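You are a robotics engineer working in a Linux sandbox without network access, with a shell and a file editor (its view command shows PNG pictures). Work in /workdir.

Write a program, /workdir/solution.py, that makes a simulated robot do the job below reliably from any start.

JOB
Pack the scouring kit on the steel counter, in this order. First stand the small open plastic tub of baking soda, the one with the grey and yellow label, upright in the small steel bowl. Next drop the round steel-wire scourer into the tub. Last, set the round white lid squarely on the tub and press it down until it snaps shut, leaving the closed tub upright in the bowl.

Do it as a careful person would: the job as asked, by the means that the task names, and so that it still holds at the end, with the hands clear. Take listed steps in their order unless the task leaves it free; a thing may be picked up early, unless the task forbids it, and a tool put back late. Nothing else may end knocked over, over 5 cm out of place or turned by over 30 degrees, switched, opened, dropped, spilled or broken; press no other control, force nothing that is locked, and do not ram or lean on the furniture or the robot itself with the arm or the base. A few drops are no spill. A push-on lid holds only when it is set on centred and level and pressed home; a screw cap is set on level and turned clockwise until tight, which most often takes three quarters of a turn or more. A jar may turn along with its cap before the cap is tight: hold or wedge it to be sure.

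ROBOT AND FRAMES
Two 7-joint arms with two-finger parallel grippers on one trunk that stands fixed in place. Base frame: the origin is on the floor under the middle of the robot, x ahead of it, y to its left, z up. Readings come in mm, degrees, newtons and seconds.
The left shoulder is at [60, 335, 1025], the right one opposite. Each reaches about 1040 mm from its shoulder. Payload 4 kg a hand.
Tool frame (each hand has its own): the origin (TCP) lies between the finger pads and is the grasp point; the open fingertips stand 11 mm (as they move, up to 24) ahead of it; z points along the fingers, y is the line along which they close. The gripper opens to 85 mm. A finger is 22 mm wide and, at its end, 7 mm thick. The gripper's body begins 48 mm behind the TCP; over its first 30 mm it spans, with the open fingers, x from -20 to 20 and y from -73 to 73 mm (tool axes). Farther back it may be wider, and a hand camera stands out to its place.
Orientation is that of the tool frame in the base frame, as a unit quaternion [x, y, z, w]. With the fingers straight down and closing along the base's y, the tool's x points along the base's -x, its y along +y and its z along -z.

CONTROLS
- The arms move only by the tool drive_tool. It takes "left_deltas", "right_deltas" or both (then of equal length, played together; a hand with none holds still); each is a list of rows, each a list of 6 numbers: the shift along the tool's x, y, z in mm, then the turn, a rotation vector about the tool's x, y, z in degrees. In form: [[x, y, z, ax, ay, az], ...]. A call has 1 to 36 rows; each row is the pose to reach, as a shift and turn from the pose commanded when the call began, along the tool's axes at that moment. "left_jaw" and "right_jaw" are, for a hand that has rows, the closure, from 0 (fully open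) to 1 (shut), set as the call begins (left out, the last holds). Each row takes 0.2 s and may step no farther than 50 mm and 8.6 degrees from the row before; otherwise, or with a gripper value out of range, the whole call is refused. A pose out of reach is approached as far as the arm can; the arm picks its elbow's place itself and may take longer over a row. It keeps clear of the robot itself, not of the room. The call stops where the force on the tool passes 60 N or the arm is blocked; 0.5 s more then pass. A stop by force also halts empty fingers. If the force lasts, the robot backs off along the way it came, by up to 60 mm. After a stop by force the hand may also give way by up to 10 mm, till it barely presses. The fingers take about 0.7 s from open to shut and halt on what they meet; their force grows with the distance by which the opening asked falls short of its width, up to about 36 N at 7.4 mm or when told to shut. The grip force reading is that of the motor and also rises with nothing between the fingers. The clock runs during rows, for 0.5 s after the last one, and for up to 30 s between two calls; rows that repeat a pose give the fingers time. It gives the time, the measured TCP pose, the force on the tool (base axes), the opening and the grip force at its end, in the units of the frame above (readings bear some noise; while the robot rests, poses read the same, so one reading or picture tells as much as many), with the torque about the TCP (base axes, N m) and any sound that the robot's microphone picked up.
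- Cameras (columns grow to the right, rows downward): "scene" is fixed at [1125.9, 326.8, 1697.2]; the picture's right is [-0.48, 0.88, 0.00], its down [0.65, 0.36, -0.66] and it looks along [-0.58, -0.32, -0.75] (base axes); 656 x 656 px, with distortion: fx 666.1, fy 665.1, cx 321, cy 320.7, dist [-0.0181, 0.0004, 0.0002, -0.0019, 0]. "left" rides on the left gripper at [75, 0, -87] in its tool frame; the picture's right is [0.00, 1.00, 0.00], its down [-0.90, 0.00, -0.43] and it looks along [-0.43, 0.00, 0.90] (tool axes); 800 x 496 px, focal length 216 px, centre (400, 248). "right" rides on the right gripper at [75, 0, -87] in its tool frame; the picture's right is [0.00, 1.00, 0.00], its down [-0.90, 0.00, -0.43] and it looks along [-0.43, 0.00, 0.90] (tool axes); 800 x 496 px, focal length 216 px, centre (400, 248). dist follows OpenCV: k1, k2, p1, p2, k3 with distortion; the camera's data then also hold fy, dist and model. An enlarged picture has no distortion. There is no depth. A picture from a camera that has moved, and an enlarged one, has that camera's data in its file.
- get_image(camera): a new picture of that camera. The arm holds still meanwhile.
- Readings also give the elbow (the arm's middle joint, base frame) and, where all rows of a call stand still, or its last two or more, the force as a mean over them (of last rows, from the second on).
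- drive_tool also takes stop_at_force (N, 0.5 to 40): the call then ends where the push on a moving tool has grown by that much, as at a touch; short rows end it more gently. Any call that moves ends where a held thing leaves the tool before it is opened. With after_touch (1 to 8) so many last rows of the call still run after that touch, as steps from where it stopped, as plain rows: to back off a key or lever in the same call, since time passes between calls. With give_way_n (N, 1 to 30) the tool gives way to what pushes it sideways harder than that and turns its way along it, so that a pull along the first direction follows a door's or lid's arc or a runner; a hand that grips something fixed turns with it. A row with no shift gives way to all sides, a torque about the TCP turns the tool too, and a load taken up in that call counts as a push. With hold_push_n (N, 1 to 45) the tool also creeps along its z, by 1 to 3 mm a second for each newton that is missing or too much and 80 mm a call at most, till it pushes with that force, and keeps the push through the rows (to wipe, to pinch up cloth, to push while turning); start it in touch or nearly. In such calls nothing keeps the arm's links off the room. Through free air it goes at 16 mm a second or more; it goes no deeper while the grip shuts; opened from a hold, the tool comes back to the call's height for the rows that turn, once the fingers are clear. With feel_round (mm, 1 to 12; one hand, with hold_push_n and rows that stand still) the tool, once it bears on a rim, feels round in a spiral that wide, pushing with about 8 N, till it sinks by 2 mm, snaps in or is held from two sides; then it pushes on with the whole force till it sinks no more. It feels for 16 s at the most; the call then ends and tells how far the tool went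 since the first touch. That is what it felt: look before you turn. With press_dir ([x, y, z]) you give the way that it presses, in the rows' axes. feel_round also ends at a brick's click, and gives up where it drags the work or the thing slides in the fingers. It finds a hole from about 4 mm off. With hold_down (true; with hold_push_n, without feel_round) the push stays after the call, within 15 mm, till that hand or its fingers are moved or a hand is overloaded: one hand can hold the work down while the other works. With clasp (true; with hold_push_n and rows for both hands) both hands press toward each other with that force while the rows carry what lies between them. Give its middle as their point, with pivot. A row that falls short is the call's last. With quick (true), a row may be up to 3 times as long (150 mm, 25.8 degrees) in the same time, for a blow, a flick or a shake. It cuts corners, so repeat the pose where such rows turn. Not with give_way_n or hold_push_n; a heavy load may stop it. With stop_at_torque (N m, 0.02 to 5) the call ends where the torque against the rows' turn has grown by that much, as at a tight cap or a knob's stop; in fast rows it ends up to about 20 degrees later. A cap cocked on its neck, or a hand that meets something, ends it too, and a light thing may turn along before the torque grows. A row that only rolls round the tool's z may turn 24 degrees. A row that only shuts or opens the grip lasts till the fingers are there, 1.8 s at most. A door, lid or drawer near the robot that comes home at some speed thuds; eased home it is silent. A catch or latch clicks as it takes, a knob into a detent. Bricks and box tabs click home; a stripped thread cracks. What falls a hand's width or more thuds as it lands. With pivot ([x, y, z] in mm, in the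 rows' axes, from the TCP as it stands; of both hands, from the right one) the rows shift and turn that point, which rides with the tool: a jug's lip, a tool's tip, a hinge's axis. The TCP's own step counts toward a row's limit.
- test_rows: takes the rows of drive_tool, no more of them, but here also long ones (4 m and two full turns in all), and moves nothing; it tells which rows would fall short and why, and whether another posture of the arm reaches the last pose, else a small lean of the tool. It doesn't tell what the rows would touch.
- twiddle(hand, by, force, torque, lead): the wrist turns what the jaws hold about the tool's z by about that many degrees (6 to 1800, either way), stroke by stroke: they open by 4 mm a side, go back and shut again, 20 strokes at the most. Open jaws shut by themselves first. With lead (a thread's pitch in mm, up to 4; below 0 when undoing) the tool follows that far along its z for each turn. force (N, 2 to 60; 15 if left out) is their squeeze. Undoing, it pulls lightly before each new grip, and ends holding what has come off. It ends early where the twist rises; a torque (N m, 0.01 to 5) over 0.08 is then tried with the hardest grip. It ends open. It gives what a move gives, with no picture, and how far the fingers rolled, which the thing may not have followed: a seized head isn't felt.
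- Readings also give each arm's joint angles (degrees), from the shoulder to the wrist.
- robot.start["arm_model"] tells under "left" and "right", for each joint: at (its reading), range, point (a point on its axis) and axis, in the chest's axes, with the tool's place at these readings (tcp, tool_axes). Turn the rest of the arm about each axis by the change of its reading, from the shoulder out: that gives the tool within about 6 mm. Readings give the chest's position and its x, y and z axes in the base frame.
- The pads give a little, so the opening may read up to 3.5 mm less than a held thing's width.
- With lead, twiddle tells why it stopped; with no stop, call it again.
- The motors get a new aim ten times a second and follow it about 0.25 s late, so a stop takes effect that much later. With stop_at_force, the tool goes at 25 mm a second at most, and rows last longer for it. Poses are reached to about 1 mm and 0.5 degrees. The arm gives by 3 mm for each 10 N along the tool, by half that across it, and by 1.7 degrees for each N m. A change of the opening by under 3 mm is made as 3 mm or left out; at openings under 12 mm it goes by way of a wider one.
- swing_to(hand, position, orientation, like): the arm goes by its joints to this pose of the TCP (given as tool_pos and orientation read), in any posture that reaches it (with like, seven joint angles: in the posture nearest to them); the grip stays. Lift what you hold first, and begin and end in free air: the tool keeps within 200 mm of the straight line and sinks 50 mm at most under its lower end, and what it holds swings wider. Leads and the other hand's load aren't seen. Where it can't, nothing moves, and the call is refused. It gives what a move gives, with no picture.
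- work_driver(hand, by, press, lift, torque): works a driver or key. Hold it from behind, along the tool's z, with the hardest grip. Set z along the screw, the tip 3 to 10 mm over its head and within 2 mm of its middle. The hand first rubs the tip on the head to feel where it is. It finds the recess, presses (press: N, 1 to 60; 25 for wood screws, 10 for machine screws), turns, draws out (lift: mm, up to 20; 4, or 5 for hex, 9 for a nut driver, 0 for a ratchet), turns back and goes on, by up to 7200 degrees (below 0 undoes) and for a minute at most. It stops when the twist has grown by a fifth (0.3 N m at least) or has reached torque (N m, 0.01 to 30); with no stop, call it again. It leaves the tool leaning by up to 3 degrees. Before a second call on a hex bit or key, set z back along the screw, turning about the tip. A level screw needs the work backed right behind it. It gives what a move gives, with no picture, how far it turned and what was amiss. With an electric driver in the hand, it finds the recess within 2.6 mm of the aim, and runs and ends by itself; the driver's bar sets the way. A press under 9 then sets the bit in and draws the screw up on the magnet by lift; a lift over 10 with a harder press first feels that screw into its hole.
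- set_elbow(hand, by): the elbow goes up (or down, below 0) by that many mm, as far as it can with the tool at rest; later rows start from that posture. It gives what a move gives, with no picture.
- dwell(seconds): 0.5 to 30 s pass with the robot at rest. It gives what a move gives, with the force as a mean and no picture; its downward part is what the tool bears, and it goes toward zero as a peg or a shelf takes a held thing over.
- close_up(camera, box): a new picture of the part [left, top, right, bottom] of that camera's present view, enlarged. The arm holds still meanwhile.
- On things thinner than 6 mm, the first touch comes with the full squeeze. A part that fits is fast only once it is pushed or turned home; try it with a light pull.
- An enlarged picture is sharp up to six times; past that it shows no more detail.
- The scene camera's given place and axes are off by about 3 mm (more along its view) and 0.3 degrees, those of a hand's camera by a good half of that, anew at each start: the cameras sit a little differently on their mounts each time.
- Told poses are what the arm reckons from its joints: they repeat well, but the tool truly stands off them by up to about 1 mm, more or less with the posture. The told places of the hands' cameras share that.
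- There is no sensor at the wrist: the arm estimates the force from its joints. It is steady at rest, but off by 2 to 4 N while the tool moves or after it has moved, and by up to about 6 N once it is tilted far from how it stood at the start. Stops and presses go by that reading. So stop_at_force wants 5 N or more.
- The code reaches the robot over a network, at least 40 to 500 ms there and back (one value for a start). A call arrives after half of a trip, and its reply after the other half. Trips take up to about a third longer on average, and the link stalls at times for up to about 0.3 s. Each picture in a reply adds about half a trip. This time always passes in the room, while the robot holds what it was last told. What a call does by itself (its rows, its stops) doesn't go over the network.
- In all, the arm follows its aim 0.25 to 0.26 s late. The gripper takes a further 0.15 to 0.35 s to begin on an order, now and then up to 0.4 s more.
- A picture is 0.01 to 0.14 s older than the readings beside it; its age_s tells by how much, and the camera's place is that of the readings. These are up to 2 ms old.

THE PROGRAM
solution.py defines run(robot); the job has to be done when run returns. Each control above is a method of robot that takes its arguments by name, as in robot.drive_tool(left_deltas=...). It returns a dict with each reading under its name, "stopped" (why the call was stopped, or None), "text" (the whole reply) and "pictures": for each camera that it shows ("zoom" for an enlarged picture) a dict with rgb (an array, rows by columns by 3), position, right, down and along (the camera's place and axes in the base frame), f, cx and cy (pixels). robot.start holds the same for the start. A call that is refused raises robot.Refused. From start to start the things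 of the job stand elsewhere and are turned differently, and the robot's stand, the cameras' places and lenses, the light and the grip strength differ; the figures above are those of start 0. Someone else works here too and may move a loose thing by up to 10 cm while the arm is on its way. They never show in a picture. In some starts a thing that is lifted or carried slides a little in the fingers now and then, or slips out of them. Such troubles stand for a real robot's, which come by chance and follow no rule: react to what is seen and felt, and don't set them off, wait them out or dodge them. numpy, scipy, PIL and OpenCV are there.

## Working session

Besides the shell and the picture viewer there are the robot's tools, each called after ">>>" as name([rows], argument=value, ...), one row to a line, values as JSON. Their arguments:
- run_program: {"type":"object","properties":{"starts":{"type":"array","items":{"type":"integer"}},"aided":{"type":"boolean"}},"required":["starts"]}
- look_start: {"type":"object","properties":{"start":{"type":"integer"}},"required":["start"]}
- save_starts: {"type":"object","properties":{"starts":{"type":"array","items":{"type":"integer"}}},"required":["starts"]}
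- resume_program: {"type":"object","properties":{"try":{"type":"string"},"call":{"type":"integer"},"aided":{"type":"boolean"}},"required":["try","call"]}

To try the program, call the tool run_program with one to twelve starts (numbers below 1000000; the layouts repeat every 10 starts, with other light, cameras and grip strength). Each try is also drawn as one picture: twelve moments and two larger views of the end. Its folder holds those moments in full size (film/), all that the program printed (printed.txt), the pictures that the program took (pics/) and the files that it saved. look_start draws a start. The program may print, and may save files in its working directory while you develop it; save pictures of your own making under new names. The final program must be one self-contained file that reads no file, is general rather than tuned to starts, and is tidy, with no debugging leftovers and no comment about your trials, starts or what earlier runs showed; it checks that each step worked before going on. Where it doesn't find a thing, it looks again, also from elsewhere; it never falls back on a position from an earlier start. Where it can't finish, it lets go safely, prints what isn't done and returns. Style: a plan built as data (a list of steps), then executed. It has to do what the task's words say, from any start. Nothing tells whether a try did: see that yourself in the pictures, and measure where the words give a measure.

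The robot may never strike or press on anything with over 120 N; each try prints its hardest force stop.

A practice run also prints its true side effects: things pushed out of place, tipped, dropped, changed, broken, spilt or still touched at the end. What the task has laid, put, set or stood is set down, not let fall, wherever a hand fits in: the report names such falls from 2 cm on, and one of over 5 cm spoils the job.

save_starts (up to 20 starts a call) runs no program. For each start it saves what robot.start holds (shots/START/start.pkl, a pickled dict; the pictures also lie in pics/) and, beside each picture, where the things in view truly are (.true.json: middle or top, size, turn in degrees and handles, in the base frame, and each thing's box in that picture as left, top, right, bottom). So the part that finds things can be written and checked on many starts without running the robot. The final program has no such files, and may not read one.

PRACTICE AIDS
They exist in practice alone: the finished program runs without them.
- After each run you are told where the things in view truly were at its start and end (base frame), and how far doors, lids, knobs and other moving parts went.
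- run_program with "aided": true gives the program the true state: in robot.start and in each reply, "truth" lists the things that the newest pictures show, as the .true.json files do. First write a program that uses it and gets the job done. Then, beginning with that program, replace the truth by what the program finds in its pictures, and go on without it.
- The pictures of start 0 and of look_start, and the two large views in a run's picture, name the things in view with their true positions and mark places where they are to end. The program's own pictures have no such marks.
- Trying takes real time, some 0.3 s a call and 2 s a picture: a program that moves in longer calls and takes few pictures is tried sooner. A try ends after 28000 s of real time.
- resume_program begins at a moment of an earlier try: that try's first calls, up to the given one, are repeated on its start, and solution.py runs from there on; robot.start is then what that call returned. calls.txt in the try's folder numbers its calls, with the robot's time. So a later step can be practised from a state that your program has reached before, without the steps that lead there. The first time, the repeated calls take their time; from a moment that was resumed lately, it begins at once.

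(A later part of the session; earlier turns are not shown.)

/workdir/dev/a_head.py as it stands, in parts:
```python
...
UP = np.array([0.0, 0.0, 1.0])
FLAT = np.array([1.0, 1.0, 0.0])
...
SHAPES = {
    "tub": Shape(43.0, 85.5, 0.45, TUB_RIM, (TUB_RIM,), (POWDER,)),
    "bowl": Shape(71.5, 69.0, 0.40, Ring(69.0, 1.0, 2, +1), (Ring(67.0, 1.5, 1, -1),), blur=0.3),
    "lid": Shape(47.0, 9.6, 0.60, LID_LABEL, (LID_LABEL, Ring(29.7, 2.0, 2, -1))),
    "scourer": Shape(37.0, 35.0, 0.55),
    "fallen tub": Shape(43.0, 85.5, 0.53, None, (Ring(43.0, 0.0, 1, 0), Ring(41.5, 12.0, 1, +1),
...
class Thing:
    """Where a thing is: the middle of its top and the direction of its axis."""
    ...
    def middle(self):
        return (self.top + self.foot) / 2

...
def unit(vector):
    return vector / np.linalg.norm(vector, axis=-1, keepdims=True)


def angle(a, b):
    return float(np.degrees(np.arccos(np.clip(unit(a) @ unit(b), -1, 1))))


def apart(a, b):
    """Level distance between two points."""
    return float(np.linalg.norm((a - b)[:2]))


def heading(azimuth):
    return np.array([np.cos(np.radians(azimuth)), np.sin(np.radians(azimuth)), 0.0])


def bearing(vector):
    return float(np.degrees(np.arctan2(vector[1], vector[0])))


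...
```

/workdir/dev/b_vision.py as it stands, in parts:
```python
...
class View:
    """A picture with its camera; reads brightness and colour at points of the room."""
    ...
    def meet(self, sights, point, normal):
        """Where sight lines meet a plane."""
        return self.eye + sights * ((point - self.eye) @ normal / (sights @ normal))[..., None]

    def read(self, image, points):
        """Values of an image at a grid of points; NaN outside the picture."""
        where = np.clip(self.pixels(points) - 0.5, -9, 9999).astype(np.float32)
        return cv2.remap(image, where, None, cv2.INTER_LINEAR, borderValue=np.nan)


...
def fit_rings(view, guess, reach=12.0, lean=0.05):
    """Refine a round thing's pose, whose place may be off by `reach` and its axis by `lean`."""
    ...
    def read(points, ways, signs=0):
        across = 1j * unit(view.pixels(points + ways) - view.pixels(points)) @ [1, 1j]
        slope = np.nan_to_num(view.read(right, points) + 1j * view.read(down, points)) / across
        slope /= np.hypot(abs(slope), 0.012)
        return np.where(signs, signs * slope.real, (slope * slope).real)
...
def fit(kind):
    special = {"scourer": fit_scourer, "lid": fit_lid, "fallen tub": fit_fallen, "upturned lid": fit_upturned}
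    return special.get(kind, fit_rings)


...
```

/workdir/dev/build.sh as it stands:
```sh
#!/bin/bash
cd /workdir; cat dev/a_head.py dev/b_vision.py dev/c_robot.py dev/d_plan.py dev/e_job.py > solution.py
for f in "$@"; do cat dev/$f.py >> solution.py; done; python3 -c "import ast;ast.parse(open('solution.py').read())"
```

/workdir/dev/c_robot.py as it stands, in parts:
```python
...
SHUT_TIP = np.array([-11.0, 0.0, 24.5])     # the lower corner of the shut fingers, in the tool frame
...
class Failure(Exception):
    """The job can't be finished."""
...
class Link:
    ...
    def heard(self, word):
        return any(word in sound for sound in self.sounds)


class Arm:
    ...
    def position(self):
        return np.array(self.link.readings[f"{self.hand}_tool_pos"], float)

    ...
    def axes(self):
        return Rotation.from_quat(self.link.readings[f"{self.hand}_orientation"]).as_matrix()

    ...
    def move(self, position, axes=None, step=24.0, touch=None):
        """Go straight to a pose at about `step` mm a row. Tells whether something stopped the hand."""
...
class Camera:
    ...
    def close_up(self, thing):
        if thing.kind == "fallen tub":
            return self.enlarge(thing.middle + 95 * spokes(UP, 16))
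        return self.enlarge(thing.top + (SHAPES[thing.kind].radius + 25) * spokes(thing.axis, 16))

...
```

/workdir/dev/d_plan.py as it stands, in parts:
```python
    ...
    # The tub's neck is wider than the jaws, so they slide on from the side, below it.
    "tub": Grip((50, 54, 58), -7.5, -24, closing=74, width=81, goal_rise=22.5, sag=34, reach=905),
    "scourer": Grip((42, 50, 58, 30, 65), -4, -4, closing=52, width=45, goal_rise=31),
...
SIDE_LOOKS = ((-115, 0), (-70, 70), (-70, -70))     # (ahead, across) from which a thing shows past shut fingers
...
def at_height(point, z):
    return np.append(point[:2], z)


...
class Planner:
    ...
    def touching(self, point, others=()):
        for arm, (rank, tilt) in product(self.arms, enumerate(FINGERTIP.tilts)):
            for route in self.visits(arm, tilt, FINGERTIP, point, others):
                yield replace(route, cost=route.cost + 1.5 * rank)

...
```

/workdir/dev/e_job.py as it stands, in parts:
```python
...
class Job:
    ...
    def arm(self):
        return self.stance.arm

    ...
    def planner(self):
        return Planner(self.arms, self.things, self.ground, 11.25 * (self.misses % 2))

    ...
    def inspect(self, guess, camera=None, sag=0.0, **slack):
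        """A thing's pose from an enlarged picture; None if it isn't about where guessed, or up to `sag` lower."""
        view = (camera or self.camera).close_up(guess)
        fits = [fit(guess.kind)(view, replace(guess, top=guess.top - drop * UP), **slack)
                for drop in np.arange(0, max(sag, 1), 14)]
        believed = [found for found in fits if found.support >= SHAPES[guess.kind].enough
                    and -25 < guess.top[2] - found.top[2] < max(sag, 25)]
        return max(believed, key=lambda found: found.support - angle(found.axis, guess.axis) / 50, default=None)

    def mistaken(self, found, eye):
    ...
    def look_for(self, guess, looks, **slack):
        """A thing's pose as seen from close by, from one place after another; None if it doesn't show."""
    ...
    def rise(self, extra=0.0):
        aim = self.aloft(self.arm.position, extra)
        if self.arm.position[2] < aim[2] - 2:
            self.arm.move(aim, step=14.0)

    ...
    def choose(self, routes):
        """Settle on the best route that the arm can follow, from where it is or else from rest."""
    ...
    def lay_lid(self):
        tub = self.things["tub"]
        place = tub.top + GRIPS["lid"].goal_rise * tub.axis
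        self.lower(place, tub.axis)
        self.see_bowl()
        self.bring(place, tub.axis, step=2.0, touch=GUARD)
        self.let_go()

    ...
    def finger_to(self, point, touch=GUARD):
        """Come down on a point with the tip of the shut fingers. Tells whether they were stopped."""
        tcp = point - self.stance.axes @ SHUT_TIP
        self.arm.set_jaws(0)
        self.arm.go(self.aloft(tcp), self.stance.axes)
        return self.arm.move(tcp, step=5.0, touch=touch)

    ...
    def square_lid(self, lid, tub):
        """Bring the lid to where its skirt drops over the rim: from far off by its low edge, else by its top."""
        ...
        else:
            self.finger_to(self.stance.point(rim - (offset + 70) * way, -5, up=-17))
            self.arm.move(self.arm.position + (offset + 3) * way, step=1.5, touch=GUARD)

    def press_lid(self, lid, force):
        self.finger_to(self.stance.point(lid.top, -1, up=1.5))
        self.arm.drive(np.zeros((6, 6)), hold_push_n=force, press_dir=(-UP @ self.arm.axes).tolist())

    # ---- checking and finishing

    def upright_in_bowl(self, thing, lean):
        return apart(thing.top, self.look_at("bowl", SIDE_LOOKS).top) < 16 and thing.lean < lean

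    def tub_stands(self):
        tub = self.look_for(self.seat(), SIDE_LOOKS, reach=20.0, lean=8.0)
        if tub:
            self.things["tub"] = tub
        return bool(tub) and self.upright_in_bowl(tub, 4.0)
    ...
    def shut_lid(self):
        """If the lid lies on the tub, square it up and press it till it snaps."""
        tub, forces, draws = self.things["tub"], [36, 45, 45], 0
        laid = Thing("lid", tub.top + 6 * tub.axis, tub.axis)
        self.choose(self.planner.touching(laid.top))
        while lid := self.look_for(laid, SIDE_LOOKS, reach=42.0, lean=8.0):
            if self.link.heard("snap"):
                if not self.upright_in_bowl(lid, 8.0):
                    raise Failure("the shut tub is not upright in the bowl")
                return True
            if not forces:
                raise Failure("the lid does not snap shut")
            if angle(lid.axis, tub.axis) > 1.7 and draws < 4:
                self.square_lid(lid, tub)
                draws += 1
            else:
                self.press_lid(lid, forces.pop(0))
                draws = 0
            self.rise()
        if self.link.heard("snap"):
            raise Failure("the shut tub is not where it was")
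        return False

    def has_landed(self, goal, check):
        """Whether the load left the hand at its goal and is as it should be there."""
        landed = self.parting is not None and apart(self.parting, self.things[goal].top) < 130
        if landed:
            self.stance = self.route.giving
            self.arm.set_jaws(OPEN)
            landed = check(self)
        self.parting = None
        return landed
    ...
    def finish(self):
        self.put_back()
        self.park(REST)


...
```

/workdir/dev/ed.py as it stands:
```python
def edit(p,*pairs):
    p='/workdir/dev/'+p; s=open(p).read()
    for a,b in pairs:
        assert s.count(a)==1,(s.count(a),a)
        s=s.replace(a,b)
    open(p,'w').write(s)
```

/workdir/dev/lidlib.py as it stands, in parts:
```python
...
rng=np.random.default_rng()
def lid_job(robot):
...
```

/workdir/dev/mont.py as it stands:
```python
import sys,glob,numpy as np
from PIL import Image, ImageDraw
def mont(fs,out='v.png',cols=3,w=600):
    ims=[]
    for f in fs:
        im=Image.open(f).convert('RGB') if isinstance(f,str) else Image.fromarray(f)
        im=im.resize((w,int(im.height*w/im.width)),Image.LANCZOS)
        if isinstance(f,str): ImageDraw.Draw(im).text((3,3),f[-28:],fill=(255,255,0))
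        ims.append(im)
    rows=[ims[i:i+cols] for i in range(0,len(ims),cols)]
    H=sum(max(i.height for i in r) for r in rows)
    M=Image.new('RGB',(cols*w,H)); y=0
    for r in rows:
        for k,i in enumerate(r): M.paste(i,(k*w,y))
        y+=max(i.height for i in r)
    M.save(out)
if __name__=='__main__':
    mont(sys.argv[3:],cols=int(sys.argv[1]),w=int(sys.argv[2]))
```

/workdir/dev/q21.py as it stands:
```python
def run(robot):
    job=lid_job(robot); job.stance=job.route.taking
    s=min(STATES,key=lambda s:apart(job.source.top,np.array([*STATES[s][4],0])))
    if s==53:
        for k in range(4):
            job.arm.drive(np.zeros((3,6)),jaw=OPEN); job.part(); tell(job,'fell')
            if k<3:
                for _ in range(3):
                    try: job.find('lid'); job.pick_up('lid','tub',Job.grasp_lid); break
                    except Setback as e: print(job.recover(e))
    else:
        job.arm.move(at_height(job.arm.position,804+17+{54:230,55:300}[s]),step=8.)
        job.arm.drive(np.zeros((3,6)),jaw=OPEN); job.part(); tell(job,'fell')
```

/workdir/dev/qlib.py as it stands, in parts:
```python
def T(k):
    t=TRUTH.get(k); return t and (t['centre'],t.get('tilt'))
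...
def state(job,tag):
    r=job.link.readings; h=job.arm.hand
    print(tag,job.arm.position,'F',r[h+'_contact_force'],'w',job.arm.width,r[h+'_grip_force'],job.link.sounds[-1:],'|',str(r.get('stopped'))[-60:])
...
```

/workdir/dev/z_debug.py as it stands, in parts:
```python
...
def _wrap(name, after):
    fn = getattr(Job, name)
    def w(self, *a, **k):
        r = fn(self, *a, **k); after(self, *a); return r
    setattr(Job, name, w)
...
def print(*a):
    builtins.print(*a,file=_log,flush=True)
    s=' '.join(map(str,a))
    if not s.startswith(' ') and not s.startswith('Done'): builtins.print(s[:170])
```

```bash
cd /workdir
cat > dev/measure.py <<'E'
import sys,glob,json,numpy as np
from PIL import Image
ns={}; exec(open('/workdir/dev/a_head.py').read()+open('/workdir/dev/b_vision.py').read(),ns); globals().update(ns)
np.set_printoptions(precision=1,suppress=True)
def load(f):
    p=json.load(open(f[:-3]+'json')); p['rgb']=np.array(Image.open(f).convert('RGB')); return View(p)
def aim(v,z):
    s=v.axes[2]+v.axes[0]*(v.size[0]/2-v.middle[0])/v.focal[0]+v.axes[1]*(v.size[1]/2-v.middle[1])/v.focal[1]
    return v.meet(s,np.array([0,0,z]),UP)
if __name__=='__main__':
    d=sys.argv[1]; b=np.array([*map(float,sys.argv[2:4]),895.5]); fs=sorted(glob.glob(f'/workdir/runs/{d}/pics/*_zoom.png'))[-int(sys.argv[4]):]
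    for f in fs:
        v=load(f)
        for k,fn,dz in (('tub',fit_rings,0),('lid',fit_lid,4)):
            t=fn(v,Thing(k,b+dz*UP),reach=16.,lean=8.)
            if t.support>.7 and abs(t.top[2]-897)<15: print(f[-12:],k,t.top,'lean',np.degrees(t.axis[:2]),round(t.support,2),'eye',v.eye,'tilt of view',round(angle(v.axes[2],-UP)))
E
python3 dev/measure.py 098_start109 923 164 24; tail -32 runs/098_start109/calls.txt | awk '{printf "%s:%s:%s ", $1,$2,substr($4,1,2)}'; echo; sed -n '28,75p' runs/099_start118/calls.txt | awk '{printf "%s:%s:%s ", $1,$2,substr($4,1,2)}'; ls runs/099_start118/pics | grep png | sed -n '16,32p' | tr '\n' ' '
```

```text
147_zoom.png tub [924.3 162.8 897. ] lean [ 3.  -0.5] 1.15 eye [ 795.8  186.3 1082.8] tilt of view 25
152_zoom.png tub [924.7 163.1 897. ] lean [ 3.1 -0.6] 1.16 eye [ 848.7  178.9 1084.4] tilt of view 16
168_zoom.png tub [925.1 163.5 897.2] lean [3.7 1. ] 0.79 eye [ 916.   165.5 1038.6] tilt of view 16
175_zoom.png tub [924.7 162.9 896.9] lean [ 3.  -0.6] 1.1 eye [ 809.5  186.2 1084.4] tilt of view 16
176_zoom.png tub [924.6 163.  896.9] lean [ 3.  -0.6] 1.1 eye [ 809.5  186.2 1084.3] tilt of view 16
184_zoom.png tub [924.8 162.8 896.9] lean [ 3.  -0.6] 1.11 eye [ 808.9  185.7 1084.2] tilt of view 17
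185_zoom.png tub [924.9 162.9 896.8] lean [ 3.  -0.5] 1.11 eye [ 809.   185.7 1084.3] tilt of view 17
193_zoom.png tub [921.1 160.2 895.2] lean [ 3.5 -0.1] 1.15 eye [ 831.3  100.2 1078.5] tilt of view 34
226_zoom.png lid [927. 161. 902.] lean [ 4.  -3.7] 1.0 eye [ 814.2  184.5 1081. ] tilt of view 15
228_zoom.png lid [926.8 161.  902.2] lean [ 4.  -3.8] 1.0 eye [ 809.3  187.3 1079.1] tilt of view 14
239_zoom.png lid [925.8 162.9 900.1] lean [ 3.1 -0.6] 1.0 eye [ 813.1  184.1 1079.8] tilt of view 15
247_zoom.png tub [921.1 163.5 910.8] lean [ 6.4 -1.6] 0.7 eye [ 812.8  185.4 1080.8] tilt of view 15
247_zoom.png lid [929.7 162.1 898.2] lean [ 6.4 -1. ] 1.0 eye [ 812.8  185.4 1080.8] tilt of view 15
249_zoom.png tub [918.9 164.6 908.4] lean [-0.9 -1.5] 0.74 eye [ 811.4  185.7 1078.9] tilt of view 14
249_zoom.png lid [929.7 162.2 898.3] lean [ 6.4 -1.1] 1.0 eye [ 811.4  185.7 1078.9] tilt of view 14
186:311.4:dr 187:313.1:dr 188:314.6:dr 189:319.1:sw 190:319.2:te 191:324.8:dr 192:325.6:dr 193:325.7:cl 194:326.6:dr 195:326.8:cl 196:327.8:dr 197:328.8:dr 198:330.4:dr 199:332.4:dr 200:335.4:dr 201:336.2:dr 202:338.6:dr 203:339.8:dr 204:341.4:dr 205:341.5:cl 206:342.5:dr 207:343.5:dr 208:345.1:dr 209:347.3:dr 210:349.7:dr 211:350.9:dr 212:352.6:dr 213:352.8:cl 214:353.7:dr 215:353.8:cl 216:355.4:dr 217:358.9:sw 
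28:60.8:dr 29:62.2:dr 30:63.5:dr 31:65.9:dr 32:66.2:cl 33:71.6:dr 34:71.9:cl 35:76.2:dr 36:77.9:dr 37:78.2:cl 38:83.9:dr 39:89.8:dr 40:91.4:dr 41:92.6:dr 42:94.8:dr 43:96.7:dr 44:98.3:dr 45:106.5:sw 46:109.6:sw 47:110.0:ge 48:110.5:ge 49:111.0:ge 50:111.8:cl 51:115.4:sw 52:118.5:sw 53:118.9:te 54:119.9:dr 55:121.1:dr 56:126.0:dr 57:126.3:cl 58:130.9:dr 59:131.2:cl 60:132.7:dr 61:135.8:dr 62:136.1:cl 63:139.1:dr 64:139.4:cl 65:143.1:dr 66:143.5:cl 67:144.8:dr 68:146.2:dr 69:147.4:dr 70:149.9:dr 71:150.2:cl 72:155.2:dr 73:155.6:cl 74:160.1:dr 75:160.5:cl 032_zoom.png 035_zoom.png 041_zoom.png 044_zoom.png 048_zoom.png 062_left.png 063_right.png 064_scene.png 065_zoom.png 074_zoom.png 076_zoom.png 080_zoom.png 082_zoom.png 085_zoom.png 090_zoom.png 093_zoom.png 095_zoom.png 
```

```bash
cd /workdir/runs/099_start118/pics; python3 ../../../dev/mont.py 3 480 041_zoom.png 044_zoom.png 048_zoom.png 074_zoom.png 093_zoom.png 095_zoom.png; mv v.png /workdir/v.png; cd /workdir; python3 - <<'E'
import sys; sys.path.insert(0,'dev')
from measure import *
for n in (35,41,44,48,90,93,95):
    v=load(f'runs/099_start118/pics/{n:03d}_zoom.png')
    best=max((fit_rings(v,Thing('tub',aim(v,v.eye[2]-dz)),reach=16.,lean=8.) for dz in (80,95,110,125)),key=lambda t:t.support)
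    print(n,'eye',v.eye,'tub top',best.top,'rel',best.top-v.eye,'lean',np.degrees(best.axis[:2]),round(best.support,2))
v=load('runs/099_start118/pics/023_zoom.png') if glob.glob('runs/099_start118/pics/023_zoom.png') else None
E
ls runs/099_start118/pics | grep png | sed -n '10,16p' | tr '\n' ' '; grep -h "tub .*lean" runs/049_start5[2-7]/log.txt | head -0; grep -h "END" runs/04[69]_start*/log.txt | cut -c1-150
```

```text
35 eye [ 690.6 -156.6  979.2] tub top [ 712.7 -173.6  888.6] rel [ 22.1 -17.  -90.6] lean [0.1 0. ] 1.11
41 eye [ 690.5 -157.1 1082. ] tub top [ 710.6 -172.8  955.8] rel [  20.1  -15.7 -126.2] lean [ 0.2 -1.9] 1.12
44 eye [ 735.1  268.  1083.8] tub top [761.  261.  956.6] rel [  25.9   -7.  -127.2] lean [ 2.7 -2. ] 1.1
48 eye [ 735.7  267.5 1082.8] tub top [761.7 260.6 955.6] rel [  26.    -6.9 -127.2] lean [ 3.1 -2.1] 1.11
90 eye [ 685.  -159.1 1082.9] tub top [ 709.5 -169.7  991.9] rel [ 24.5 -10.6 -91. ] lean [-0.   0.2] 1.06
93 eye [ 729.9  280.3 1082. ] tub top [757.4 279.6 955.2] rel [  27.5   -0.7 -126.8] lean [-0.   0.3] 0.96
95 eye [730.3 280.8 999.9] tub top [757.7 280.  873.1] rel [  27.4   -0.8 -126.8] lean [0.1 0.3] 0.94
012_zoom.png 013_zoom.png 014_zoom.png 023_zoom.png 026_zoom.png 030_zoom.png 032_zoom.png END snap True ('tub', [794.0, 170.0, 853.0], 1) ('bowl', [794.0, 170.0, 839.0], 0) ('lid', [793.0, 170.0, 895.0], 1)
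END snap True ('tub', [922.0, 163.0, 853.0], 0) ('bowl', [922.0, 163.0, 839.0], 0) ('lid', [922.0, 163.0, 895.0], 0)
END snap True ('tub', [803.0, 90.0, 853.0], 0) ('bowl', [803.0, 90.0, 839.0], 0) ('lid', [803.0, 90.0, 895.0], 0)
END snap True ('tub', [860.0, 297.0, 853.0], 0) ('bowl', [860.0, 297.0, 839.0], 0) ('lid', [860.0, 297.0, 895.0], 0)
END snap True ('tub', [759.0, -40.0, 853.0], 0) ('bowl', [759.0, -40.0, 839.0], 0) ('lid', [759.0, -40.0, 895.0], 0)
END snap True ('tub', [769.0, 131.0, 853.0], 2) ('bowl', [770.0, 132.0, 839.0], 0) ('lid', [769.0, 131.0, 895.0], 2)
END snap True ('tub', [793.0, 166.0, 853.0], 1) ('bowl', [793.0, 166.0, 839.0], 0) ('lid', [793.0, 165.0, 895.0], 1)
END snap True ('tub', [769.0, 285.0, 853.0], 1) ('bowl', [769.0, 286.0, 839.0], 0) ('lid', [769.0, 284.0, 895.0], 1)
END snap True ('tub', [923.0, 161.0, 853.0], 2) ('bowl', [924.0, 161.0, 839.0], 0) ('lid', [922.0, 161.0, 895.0], 2)
END snap True ('tub', [846.0, 99.0, 853.0], 1) ('bowl', [846.0, 99.0, 839.0], 0) ('lid', [847.0, 99.0, 895.0], 1)
END snap True ('tub', [529.0, 154.0, 853.0], 2) ('bowl', [529.0, 154.0, 839.0], 0) ('lid', [529.0, 153.0, 895.0], 2)
END snap True ('tub', [797.0, 169.0, 853.0], 0) ('bowl', [797.0, 169.0, 839.0], 0) ('lid', [797.0, 169.0, 895.0], 0)
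END snap True ('tub', [809.0, 89.0, 853.0], 0) ('bowl', [809.0, 89.0, 839.0], 0) ('lid', [810.0, 89.0, 895.0], 0)
END snap True ('tub', [802.0, 171.0, 853.0], 0) ('bowl', [802.0, 171.0, 839.0], 0) ('lid', [802.0, 171.0, 895.0], 0)
END snap True ('tub', [808.0, 91.0, 853.0], 0) ('bowl', [808.0, 91.0, 839.0], 0) ('lid', [807.0, 91.0, 895.0], 0)
END snap True ('tub', [792.0, 171.0, 853.0], 0) ('bowl', [792.0, 171.0, 839.0], 0) ('lid', [792.0, 171.0, 895.0], 0)
END snap True ('tub', [758.0, 264.0, 853.0], 1) ('bowl', [758.0, 264.0, 839.0], 0) ('lid', [758.0, 263.0, 895.0], 1)
END snap False ('tub', [778.0, 148.0, 853.0], 2) ('bowl', [778.0, 148.0, 839.0], 0) ('lid', [795.0, 171.0, 896.0], 13)
END snap True ('tub', [805.0, 92.0, 853.0], 1) ('bowl', [804.0, 92.0, 839.0], 0) ('lid', [805.0, 92.0, 895.0], 1)
END snap True ('tub', [860.0, 296.0, 853.0], 1) ('bowl', [860.0, 296.0, 839.0], 0) ('lid', [860.0, 296.0, 895.0], 1)
END snap True ('tub', [759.0, -35.0, 853.0], 1) ('bowl', [759.0, -35.0, 839.0], 0) ('lid', [758.0, -35.0, 895.0], 1)
END snap True ('tub', [772.0, 132.0, 853.0], 0) ('bowl', [772.0, 132.0, 839.0], 0) ('lid', [772.0, 131.0, 895.0], 0)
END snap True ('tub', [793.0, 172.0, 853.0], 1) ('bowl', [793.0, 172.0, 839.0], 0) ('lid', [794.0, 172.0, 895.0], 1)
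```

View /workdir/v.png

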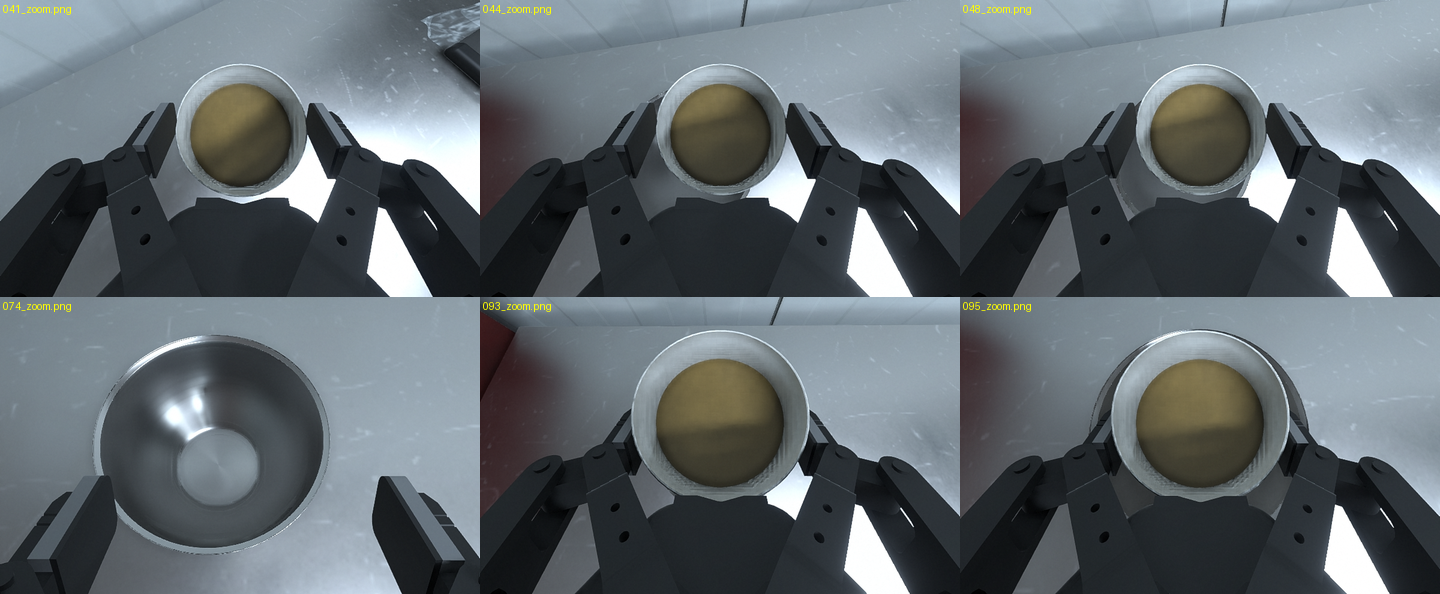

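```bash
cd /workdir/dev
cat > t25.py <<'E'
# in-hand tub pictures: all fits from the nominal guess
from measure import *
import re
from dataclasses import replace
rows=[]
for d in sorted(glob.glob('/workdir/runs/04[69]_start*')+glob.glob('/workdir/runs/09[89]_start*')):
    for f in sorted(glob.glob(d+'/pics/*_zoom.png'))[8:18]:
        p=json.load(open(f[:-3]+'json')); eye=np.array(p['position'])
        if not 1074<eye[2]<1090: continue
        along=np.array(p['along']); 
        az=bearing(np.array(p['right']))+90
        v=load(f); c=aim(v,eye[2]-91)
        if not 18<apart(c,eye)<36 or v.focal[0]>520: continue
        g=Thing('tub',eye+27*heading(az)-91*UP)
        fits=[fit_rings(v,replace(g,top=g.top-k*UP),lean=8.) for k in (0,14,28)]
        print(d[-12:],f[-12:-9],' | '.join(f'{g.top[2]-t.top[2]:5.1f} {t.support:.2f} {t.lean:4.1f}' for t in fits),flush=True)
        break
E
timeout 550 python3 t25.py
```

```text
(no output)
```

```bash
cd /workdir/dev; python3 - <<'E'
from measure import *
for n in (41,44,48,90,93):
    v=load(f'/workdir/runs/099_start118/pics/{n:03d}_zoom.png'); print(v.eye,v.focal,v.size,apart(aim(v,v.eye[2]-91),v.eye),bearing(v.axes[0])+90,bearing(aim(v,v.eye[2]-91)-v.eye))
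E
```

```text
[ 690.5 -157.1 1082. ] [321.3 321.3] [800 496] 6.230887959097955 -33.559759778937874 -35.65270531359286
[ 735.1  268.  1083.8] [321.3 321.3] [800 496] 6.205035257598049 -11.058222815976734 -13.718476405289204
[ 735.7  267.5 1082.8] [321.3 321.3] [800 496] 6.215142539211123 -11.093061528601112 -13.019251269873209
[ 685.  -159.1 1082.9] [323.1 323.1] [800 496] 7.421466577994734 -22.128026149490736 -24.8272633928277
[ 729.9  280.3 1082. ] [321.3 321.3] [800 496] 5.900576965462679 -0.07448447140744463 -5.542246511560789
```

```bash
cd /workdir/dev; sed -i 's/if not 18<apart(c,eye)<36 or v.focal\[0\]>520: continue/if apart(c,eye)>15 or v.focal[0]>350: continue/; s/^        break//' t25.py; sed -i 's/\[8:18\]/[8:22]/' t25.py; timeout 560 python3 t25.py > t25.txt; wc -l t25.txt; python3 - <<'E'
L=open('/workdir/dev/t25.txt').read().splitlines()
for l in L:
    fits=[tuple(map(float,p.split()[-3:])) for p in l.split('|')]
    ok=[f for f in fits if f[1]>=.45 and -25<f[0]<42]
    a=max(ok,key=lambda f:f[1]-f[2]/50,default=None); b=max(ok,key=lambda f:f[1]-f[2]/50-f[0]/150,default=None)
    if not a or abs(a[0]-b[0])>2 or abs(a[0])>5 or a[1]<.95 or any(abs(f[0]-a[0])>5 and f[1]>a[1]-.12 for f in ok): print(l,'->',a and a[0],b and b[0])
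E
```

```text
92 t25.txt
/046_start27 046  -2.6 0.16  4.9 |  13.7 0.16  6.9 |  30.7 0.18  2.8 -> None None
/046_start42 042   8.8 0.21  4.3 |  16.1 0.27  5.8 |  25.9 0.24  4.4 -> None None
/046_start43 043   9.8 1.26  3.2 |   9.8 1.27  3.2 |  45.6 0.91  2.4 -> 9.8 9.8
/046_start47 044  -5.1 0.16  8.9 |  10.8 0.17  9.4 |  27.6 0.22  9.3 -> None None
/046_start48 043   2.2 0.20 13.4 |  24.8 0.98  3.2 |  24.8 0.99  3.4 -> 24.8 24.8
/046_start48 045   9.9 0.17 15.3 |   9.7 0.22 17.2 |  10.9 0.35  5.0 -> None None
/046_start50 045  -4.6 1.06  0.3 |  30.6 0.97  0.7 |  30.6 0.97  0.7 -> -4.6 -4.6
/049_start27 048   2.1 0.23  8.3 |   7.7 0.25  9.4 |  32.3 0.23  8.7 -> None None
/049_start57 045  20.3 0.68  5.0 |  20.1 1.08  4.3 |  20.5 1.02  5.4 -> 20.1 20.1
098_start107 044  10.1 0.18  3.1 |  15.3 0.25 13.4 |  28.5 0.24  2.4 -> None None
098_start108 043   1.3 0.24 12.0 |   7.1 0.18  5.8 |  28.9 0.25 10.4 -> None None
098_start109 041  11.7 0.28  3.1 |   8.7 0.30  8.3 |  28.8 0.27  3.4 -> None None
098_start111 045   5.6 0.21 10.0 |  10.8 0.23 13.4 |  23.3 0.22  2.8 -> None None
099_start113 042  11.2 1.29  1.5 |  11.2 1.29  1.5 |  11.2 1.29  1.5 -> 11.2 11.2
099_start114 044  -5.2 1.22  0.6 |  30.2 0.99  1.4 |  30.2 0.99  1.4 -> -5.2 -5.2
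099_start118 041   5.1 0.27  3.3 |  35.7 0.93  2.3 |  35.2 1.14  1.9 -> 35.2 35.2
099_start118 044   2.9 0.25  8.0 |  36.2 1.07  3.3 |  36.2 1.11  3.4 -> 36.2 36.2
099_start118 048   0.9 0.31 13.4 |  36.2 1.10  3.7 |  36.2 1.12  3.7 -> 36.2 36.2
099_start118 090  -0.0 1.02  0.2 |  -0.0 1.02  0.2 |  35.6 0.97  0.8 -> -0.0 -0.0
099_start118 093   0.1 1.01  0.1 |   0.1 1.00  0.2 |  35.8 0.96  0.3 -> 0.1 0.1
099_start119 040   4.1 0.27  2.7 |   8.2 0.24  1.5 |  26.6 0.25  5.6 -> None None
```

```bash
cd /workdir/dev; python3 - <<'E'
from ed import edit
edit('d_plan.py',('goal_rise=22.5, sag=34','goal_rise=22.5, sag=42'))
edit('e_job.py',('''        view = (camera or self.camera).close_up(guess)
        fits = [fit(guess.kind)(view, replace(guess, top=guess.top - drop * UP), **slack)
                for drop in np.arange(0, max(sag, 1), 14)]
        believed = [found for found in fits if found.support >= SHAPES[guess.kind].enough
                    and -25 < guess.top[2] - found.top[2] < max(sag, 25)]
        return max(believed, key=lambda found: found.support - angle(found.axis, guess.axis) / 50, default=None)
''','''        def merit(found):
            """The powder's edge can pass for a rim farther down, so the higher fit is preferred."""
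            return found.support - angle(found.axis, guess.axis) / 50 + found.top[2] / 150

        view = (camera or self.camera).close_up(guess)
        fits = [fit(guess.kind)(view, replace(guess, top=guess.top - drop * UP), **slack)
                for drop in np.arange(0, max(sag - 5, 1), 14)]
        return max((found for found in fits if found.support >= SHAPES[guess.kind].enough
                    and -25 < guess.top[2] - found.top[2] < max(sag, 25)), key=merit, default=None)
'''),
('''    # ---- checking and finishing
''','''    def straighten_tub(self, lid):
        """Press the high side of the shut tub down to the height of its middle; each move pushes a little harder."""
        side = lid.top - 40 * unit(FLAT * lid.axis)
        self.finger_to(side + 8 * UP)
        for _ in range(6):
            if self.arm.move(at_height(self.arm.position, (side - self.stance.axes @ SHUT_TIP)[2]), step=1.0):
                break

    # ---- checking and finishing
'''),
('''        tub, forces, draws = self.things["tub"], [36, 45, 45], 0
        laid = Thing("lid", tub.top + 6 * tub.axis, tub.axis)
        self.choose(self.planner.touching(laid.top))
        while lid := self.look_for(laid, SIDE_LOOKS, reach=42.0, lean=8.0):
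            if self.link.heard("snap"):
                if not self.upright_in_bowl(lid, 8.0):
                    raise Failure("the shut tub is not upright in the bowl")
                return True
            if not forces:
                raise Failure("the lid does not snap shut")
            if angle(lid.axis, tub.axis) > 1.7 and draws < 4:
                self.square_lid(lid, tub)
                draws += 1
            else:
                self.press_lid(lid, forces.pop(0))
                draws = 0
            self.rise()
        if self.link.heard("snap"):
            raise Failure("the shut tub is not where it was")
        return False
''','''        tub, forces, draws = self.things["tub"], [36, 45, 45], 0
        self.choose(self.planner.touching(self.laid_lid().top))
        while not self.link.heard("snap"):
            lid = self.look_for(self.laid_lid(), SIDE_LOOKS, reach=42.0, lean=8.0)
            if not lid:
                return False
            if not forces:
                raise Failure("the lid does not snap shut")
            if angle(lid.axis, tub.axis) > 1.7 and draws < 4:
                self.square_lid(lid, tub)
                draws += 1
            else:
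                self.press_lid(lid, forces.pop(0))
                draws = 0
            self.rise()
        return self.shut_tub_stands()

    def shut_tub_stands(self):
        """Make sure that the shut tub is upright in the bowl, and straighten it if it leans."""
        for tries_left in (3, 2, 1, 0):
            lid = self.look_for(self.laid_lid(), SIDE_LOOKS, reach=42.0, lean=8.0)
            if not lid or lid.lean < 3.0 or not tries_left:
                break
            self.straighten_tub(lid)
            self.rise()
        if not (lid and self.upright_in_bowl(lid, 8.0)):
            raise Failure("the shut tub is not upright in the bowl")
        return True
'''),
('''    def upright_in_bowl(self, thing, lean):
''','''    def laid_lid(self):
        """The lid as it would lie on the tub."""
        tub = self.things["tub"]
        return Thing("lid", tub.top + 6 * tub.axis, tub.axis)

    def upright_in_bowl(self, thing, lean):
'''))
E
cat > q22.py <<'E'
_wrap('straighten_tub',lambda s,l: state(s,f'straightening from {l.lean:.1f} az {bearing(l.axis):.0f}'))
def run(robot):
    job=lid_job(robot)
    job.lay_lid(); job.stance=job.route.giving; job.shut_lid()
    az=rng.uniform(0,360)
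    for k in range(3):
        lid=job.look_for(job.laid_lid(),SIDE_LOOKS,reach=20.,lean=8.)
        job.finger_to(lid.top+40*heading(az+120*k)+3*UP); z=job.arm.position[2]-8
        for _ in range(4): job.arm.move(at_height(job.arm.position,z),step=1.)
        state(job,'tilting'); job.rise()
        try: job.shut_tub_stands()
        except Failure as f: print(f)
        print('result',T('tub'),T('bowl'))
    job.finish()
E
./build.sh z_debug qlib lidlib q22
```

```text
(no output)
```

>>> resume_program(try="049_start55", call=109, aided=true)

```text
start 55: the program ran to its end; ended at 494 s after 175 calls; force stops 0; side effects: none; picture: runs/114_start55/film.png
truly, at the start (base frame, mm): baking soda tub middle [620.0, 0.0, 847.0], turned -171.0 degrees; small steel bowl middle [763.0, -36.0, 839.0], turned -91.0 degrees; steel scourer middle [762.0, -475.0, 822.0], turned 82.0 degrees
truly, at the end (base frame, mm): baking soda tub middle [756.0, -35.0, 853.0], turned -174.0 degrees; small steel bowl middle [756.0, -35.0, 839.0], turned -93.0 degrees; steel scourer middle [756.0, -35.0, 855.0]
squared: off [1.1 1.5 7.2] tilt [1.9 3.1]
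squared: off [-1.3 -1.1  5.1] tilt [-1.8 -0.3]
squared: off [-0.7 -0.7  4.7] tilt [-1.9 -0.4]
squared: off [-1.8 -0.8  5.2] tilt [-2.6 -0.5]
straightening from 4.1 az -171 [796.1 -29.4 927.1] F [4.1, 1.4, 9.6] w 0.0 24.4 ['snap'] | None
tilting [785.2 -70.8 922.2] F [3.2, -2.2, 13.7] w 0.0 24.7 ['snap'] | None
straightening from 4.8 az -68 [744.2   1.9 927.6] F [-1.7, 2.9, 11.6] w 0.0 24.5 ['snap'] | None
result ([756.0, -34.0, 853.0], 3) ([756.0, -34.0, 839.0], 0)
tilting [774.4   4.3 923.3] F [0.6, 3.8, 9.4] w 0.0 25.1 ['snap'] | None
straightening from 4.4 az 18 [719.8 -47.6 927.8] F [-2.8, -0.1, 16.3] w 0.0 24.2 ['snap'] | None
straightening from 3.2 az 20 [720.7 -49.2 927.3] F [-2.7, 0.2, 11.7] w 0.0 24.4 ['snap'] | None
result ([756.0, -35.0, 853.0], 2) ([755.0, -35.0, 839.0], 0)
tilting [717.9 -41.5 926.1] F [-8.3, -2.2, 27.7] w 0.0 25.2 ['snap'] | None
result ([756.0, -35.0, 853.0], 1) ([756.0, -35.0, 839.0], 0)
END snap True ('tub', [756.0, -35.0, 853.0], 1) ('bowl', [756.0, -35.0, 839.0], 0) ('lid', [757.0, -34.0, 895.0], 1)
```

>>> resume_program(try="049_start54", call=108, aided=true)

```text
start 54: the program ran to its end; ended at 386 s after 139 calls; force stops 0; side effects: none; picture: runs/115_start54/film.png
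truly, at the start (base frame, mm): baking soda tub middle [693.0, 85.0, 847.0], turned -143.0 degrees; small steel bowl middle [865.0, 295.0, 839.0], turned -118.0 degrees; steel scourer middle [824.0, -186.0, 822.0], turned -128.0 degrees; lid middle [685.0, 250.0, 809.0], turned -90.0 degrees
truly, at the end (base frame, mm): baking soda tub middle [858.0, 293.0, 853.0], turned -139.0 degrees; small steel bowl middle [858.0, 293.0, 839.0], turned -117.0 degrees; steel scourer middle [857.0, 293.0, 869.0]
squared: off [ 1.6 -0.9  5. ] tilt [ 3.  -2.3]
tilting [875.5 255.8 920.2] F [1.4, -3.2, 8.7] w 0.0 29.1 ['snap'] | None
straightening from 6.0 az -65 [843.7 334.2 925. ] F [-6.0, 3.3, 17.1] w 0.0 29.3 ['snap'] | None
result ([858.0, 295.0, 853.0], 3) ([857.0, 295.0, 839.0], 0)
tilting [887.1 329.7 919.4] F [2.5, 3.1, 11.5] w 0.0 29.0 ['snap'] | None
straightening from 7.0 az 26 [823.8 277.2 927.2] F [-11.5, -1.8, 29.3] w 0.0 29.4 ['snap'] | None
straightening from 4.0 az 19 [820.9 280.3 926.3] F [-7.9, 1.2, 14.9] w 0.0 29.0 ['snap'] | None
straightening from 3.4 az 8 [819.3 287.4 925.8] F [-10.2, 0.8, 17.4] w 0.0 29.0 ['snap'] | None
result ([857.0, 293.0, 853.0], 2) ([857.0, 293.0, 839.0], 0)
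tilting [819.4 298.7 925. ] F [-11.6, 0.6, 26.6] w 0.0 28.7 ['snap'] | None
result ([858.0, 293.0, 853.0], 1) ([858.0, 293.0, 839.0], 0)
END snap True ('tub', [858.0, 293.0, 853.0], 1) ('bowl', [858.0, 293.0, 839.0], 0) ('lid', [859.0, 292.0, 895.0], 1)
```

```bash
cd /workdir; dev/build.sh; awk 'length>120{print FILENAME": "FNR": "length}' solution.py; tail -3 solution.py
```

```text
        job.finish()
    except Setback as setback:
        print(f"The hands are not clear: {setback}.")
```

>>> run_program(starts=[124,125,126,127,128,129,130,131,132,133,134,135], aided=false)

```text
start 124: the program ran to its end; ended at 258 s after 141 calls; force stops 0; side effects: none; picture: runs/116_start124/film.png
truly, at the start (base frame, mm): baking soda tub middle [693.0, 85.0, 847.0], turned -143.0 degrees; small steel bowl middle [865.0, 295.0, 839.0], turned -118.0 degrees; steel scourer middle [824.0, -186.0, 822.0], turned -128.0 degrees; lid middle [685.0, 250.0, 809.0], turned -90.0 degrees
truly, at the end (base frame, mm): baking soda tub middle [859.0, 297.0, 853.0], turned -142.0 degrees; small steel bowl middle [859.0, 297.0, 839.0], turned -118.0 degrees; steel scourer middle [859.0, 298.0, 870.0]
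Done: stand the tub in the bowl.
Done: drop the scourer into the tub.
Done: snap the lid onto the tub.

start 125: the program ran to its end; ended at 215 s after 131 calls; force stops 0; side effects: none; picture: runs/116_start125/film.png
truly, at the start (base frame, mm): baking soda tub middle [620.0, 0.0, 847.0], turned -171.0 degrees; small steel bowl middle [763.0, -36.0, 839.0], turned -91.0 degrees; steel scourer middle [762.0, -475.0, 822.0], turned 82.0 degrees
truly, at the end (base frame, mm): baking soda tub middle [761.0, -35.0, 853.0], turned -177.0 degrees; small steel bowl middle [761.0, -35.0, 839.0], turned -94.0 degrees; steel scourer middle [760.0, -39.0, 852.0]
Done: stand the tub in the bowl.
Done: drop the scourer into the tub.
Done: snap the lid onto the tub.

start 126: the program ran to its end; ended at 228 s after 132 calls; force stops 0; side effects: none; picture: runs/116_start126/film.png
truly, at the start (base frame, mm): baking soda tub middle [968.0, -35.0, 847.0], turned -25.0 degrees; small steel bowl middle [771.0, 132.0, 839.0], turned -29.0 degrees; steel scourer middle [814.0, -54.0, 822.0], turned 29.0 degrees
truly, at the end (base frame, mm): baking soda tub middle [770.0, 131.0, 853.0], turned 0.0 degrees; small steel bowl middle [769.0, 131.0, 839.0], turned -28.0 degrees; steel scourer middle [768.0, 130.0, 847.0]
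Done: stand the tub in the bowl.
Done: drop the scourer into the tub.
Done: snap the lid onto the tub.

start 127: the program ran to its end; ended at 226 s after 135 calls; force stops 0; side effects: none; picture: runs/116_start127/film.png
truly, at the start (base frame, mm): baking soda tub middle [827.0, -165.0, 847.0], turned 49.0 degrees; small steel bowl middle [798.0, 170.0, 839.0], turned -80.0 degrees; steel scourer middle [741.0, -327.0, 822.0], turned -34.0 degrees; lid middle [624.0, 300.0, 809.0], turned -90.0 degrees
truly, at the end (base frame, mm): baking soda tub middle [794.0, 170.0, 853.0], turned 72.0 degrees; small steel bowl middle [794.0, 170.0, 839.0], turned -81.0 degrees; steel scourer middle [794.0, 170.0, 851.0]
Done: stand the tub in the bowl.
Done: drop the scourer into the tub.
Done: snap the lid onto the tub.

start 128: the program ran to its end; ended at 423 s after 225 calls; force stops 0; side effects: none; picture: runs/116_start128/film.png
truly, at the start (base frame, mm): baking soda tub middle [712.0, -172.0, 847.0], turned 130.0 degrees; small steel bowl middle [762.0, 263.0, 839.0], turned -17.0 degrees; steel scourer middle [421.0, -304.0, 822.0], turned 135.0 degrees; lid middle [518.0, 250.0, 809.0], turned -90.0 degrees
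truly, at the end (base frame, mm): baking soda tub middle [757.0, 259.0, 853.0], turned 76.0 degrees; small steel bowl middle [757.0, 259.0, 839.0], turned -19.0 degrees; steel scourer middle [754.0, 259.0, 851.0]
Trying again to stand the tub in the bowl: the tub slipped out of the fingers.
Setting the fallen tub right.
Done: stand the tub in the bowl.
Trying again to drop the scourer into the tub: the scourer is not where it was.
Done: drop the scourer into the tub.
Done: snap the lid onto the tub.

start 129: the program ran to its end; ended at 233 s after 147 calls; force stops 0; side effects: none; picture: runs/116_start129/film.png
truly, at the start (base frame, mm): baking soda tub middle [731.0, -91.0, 847.0], turned -61.0 degrees; small steel bowl middle [928.0, 161.0, 839.0], turned 102.0 degrees; steel scourer middle [853.0, -106.0, 822.0], turned -32.0 degrees
truly, at the end (base frame, mm): baking soda tub middle [922.0, 161.0, 853.0], turned -37.0 degrees; small steel bowl middle [922.0, 161.0, 839.0], turned 103.0 degrees; steel scourer middle [921.0, 161.0, 851.0]
Done: stand the tub in the bowl.
Done: drop the scourer into the tub.
Not done (the lid does not snap shut): snap the lid onto the tub

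start 130: the program ran to its end; ended at 218 s after 135 calls; force stops 0; side effects: none; picture: runs/116_start130/film.png
truly, at the start (base frame, mm): baking soda tub middle [787.0, -154.0, 847.0], turned -60.0 degrees; small steel bowl middle [851.0, 103.0, 839.0], turned -41.0 degrees; steel scourer middle [667.0, -2.0, 822.0], turned 145.0 degrees
truly, at the end (base frame, mm): baking soda tub middle [846.0, 99.0, 853.0], turned -38.0 degrees; small steel bowl middle [846.0, 99.0, 839.0], turned -42.0 degrees; steel scourer middle [846.0, 99.0, 870.0]
Done: stand the tub in the bowl.
Done: drop the scourer into the tub.
Done: snap the lid onto the tub.

start 131: the program ran to its end; ended at 317 s after 165 calls; force stops 0; side effects: none; picture: runs/116_start131/film.png
truly, at the start (base frame, mm): baking soda tub middle [802.0, -23.0, 847.0], turned -35.0 degrees; small steel bowl middle [534.0, 158.0, 839.0], turned -38.0 degrees; steel scourer middle [649.0, -311.0, 822.0], turned 45.0 degrees; lid middle [600.0, 334.0, 809.0], turned -90.0 degrees
truly, at the end (base frame, mm): baking soda tub middle [532.0, 156.0, 853.0], turned -35.0 degrees; small steel bowl middle [532.0, 156.0, 839.0], turned -38.0 degrees; steel scourer middle [528.0, 156.0, 851.0]
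Done: stand the tub in the bowl.
Done: drop the scourer into the tub.
Trying again to snap the lid onto the tub: the lid slipped out of the fingers.
Done: snap the lid onto the tub.

start 132: the program ran to its end; ended at 216 s after 133 calls; force stops 0; side effects: none; picture: runs/116_start132/film.png
truly, at the start (base frame, mm): baking soda tub middle [797.0, -9.0, 847.0], turned -98.0 degrees; small steel bowl middle [808.0, 171.0, 839.0], turned 39.0 degrees; steel scourer middle [540.0, -329.0, 822.0], turned 13.0 degrees; lid middle [539.0, 300.0, 809.0], turned -90.0 degrees
truly, at the end (base frame, mm): baking soda tub middle [802.0, 171.0, 853.0], turned -98.0 degrees; small steel bowl middle [802.0, 171.0, 839.0], turned 38.0 degrees; steel scourer middle [800.0, 171.0, 849.0]
Done: stand the tub in the bowl.
Done: drop the scourer into the tub.
Done: snap the lid onto the tub.

start 133: the program ran to its end; ended at 270 s after 140 calls; force stops 0; side effects: none; picture: runs/116_start133/film.png
truly, at the start (base frame, mm): baking soda tub middle [654.0, -219.0, 847.0], turned -14.0 degrees; small steel bowl middle [810.0, 90.0, 839.0], turned -25.0 degrees; steel scourer middle [670.0, -90.0, 822.0], turned 31.0 degrees; lid middle [513.0, 200.0, 809.0], turned -90.0 degrees
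truly, at the end (base frame, mm): baking soda tub middle [808.0, 89.0, 853.0], turned 8.0 degrees; small steel bowl middle [808.0, 89.0, 839.0], turned -25.0 degrees; steel scourer middle [808.0, 89.0, 868.0]
Done: stand the tub in the bowl.
Done: drop the scourer into the tub.
Done: snap the lid onto the tub.

start 134: the program ran to its end; ended at 186 s after 129 calls; force stops 0; side effects: none; picture: runs/116_start134/film.png
truly, at the start (base frame, mm): baking soda tub middle [693.0, 85.0, 847.0], turned -143.0 degrees; small steel bowl middle [865.0, 295.0, 839.0], turned -118.0 degrees; steel scourer middle [824.0, -186.0, 822.0], turned -128.0 degrees; lid middle [685.0, 250.0, 809.0], turned -90.0 degrees
truly, at the end (base frame, mm): baking soda tub middle [860.0, 296.0, 853.0], turned -143.0 degrees; small steel bowl middle [860.0, 297.0, 839.0], turned -119.0 degrees; steel scourer middle [859.0, 297.0, 866.0]
Done: stand the tub in the bowl.
Done: drop the scourer into the tub.
Done: snap the lid onto the tub.

start 135: the program ran to its end; ended at 189 s after 129 calls; force stops 0; side effects: none; picture: runs/116_start135/film.png
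truly, at the start (base frame, mm): baking soda tub middle [620.0, 0.0, 847.0], turned -171.0 degrees; small steel bowl middle [763.0, -36.0, 839.0], turned -91.0 degrees; steel scourer middle [762.0, -475.0, 822.0], turned 82.0 degrees
truly, at the end (base frame, mm): baking soda tub middle [757.0, -39.0, 853.0], turned -169.0 degrees; small steel bowl middle [758.0, -39.0, 839.0], turned -90.0 degrees; steel scourer middle [758.0, -39.0, 856.0]
Done: stand the tub in the bowl.
Done: drop the scourer into the tub.
Done: snap the lid onto the tub.
```

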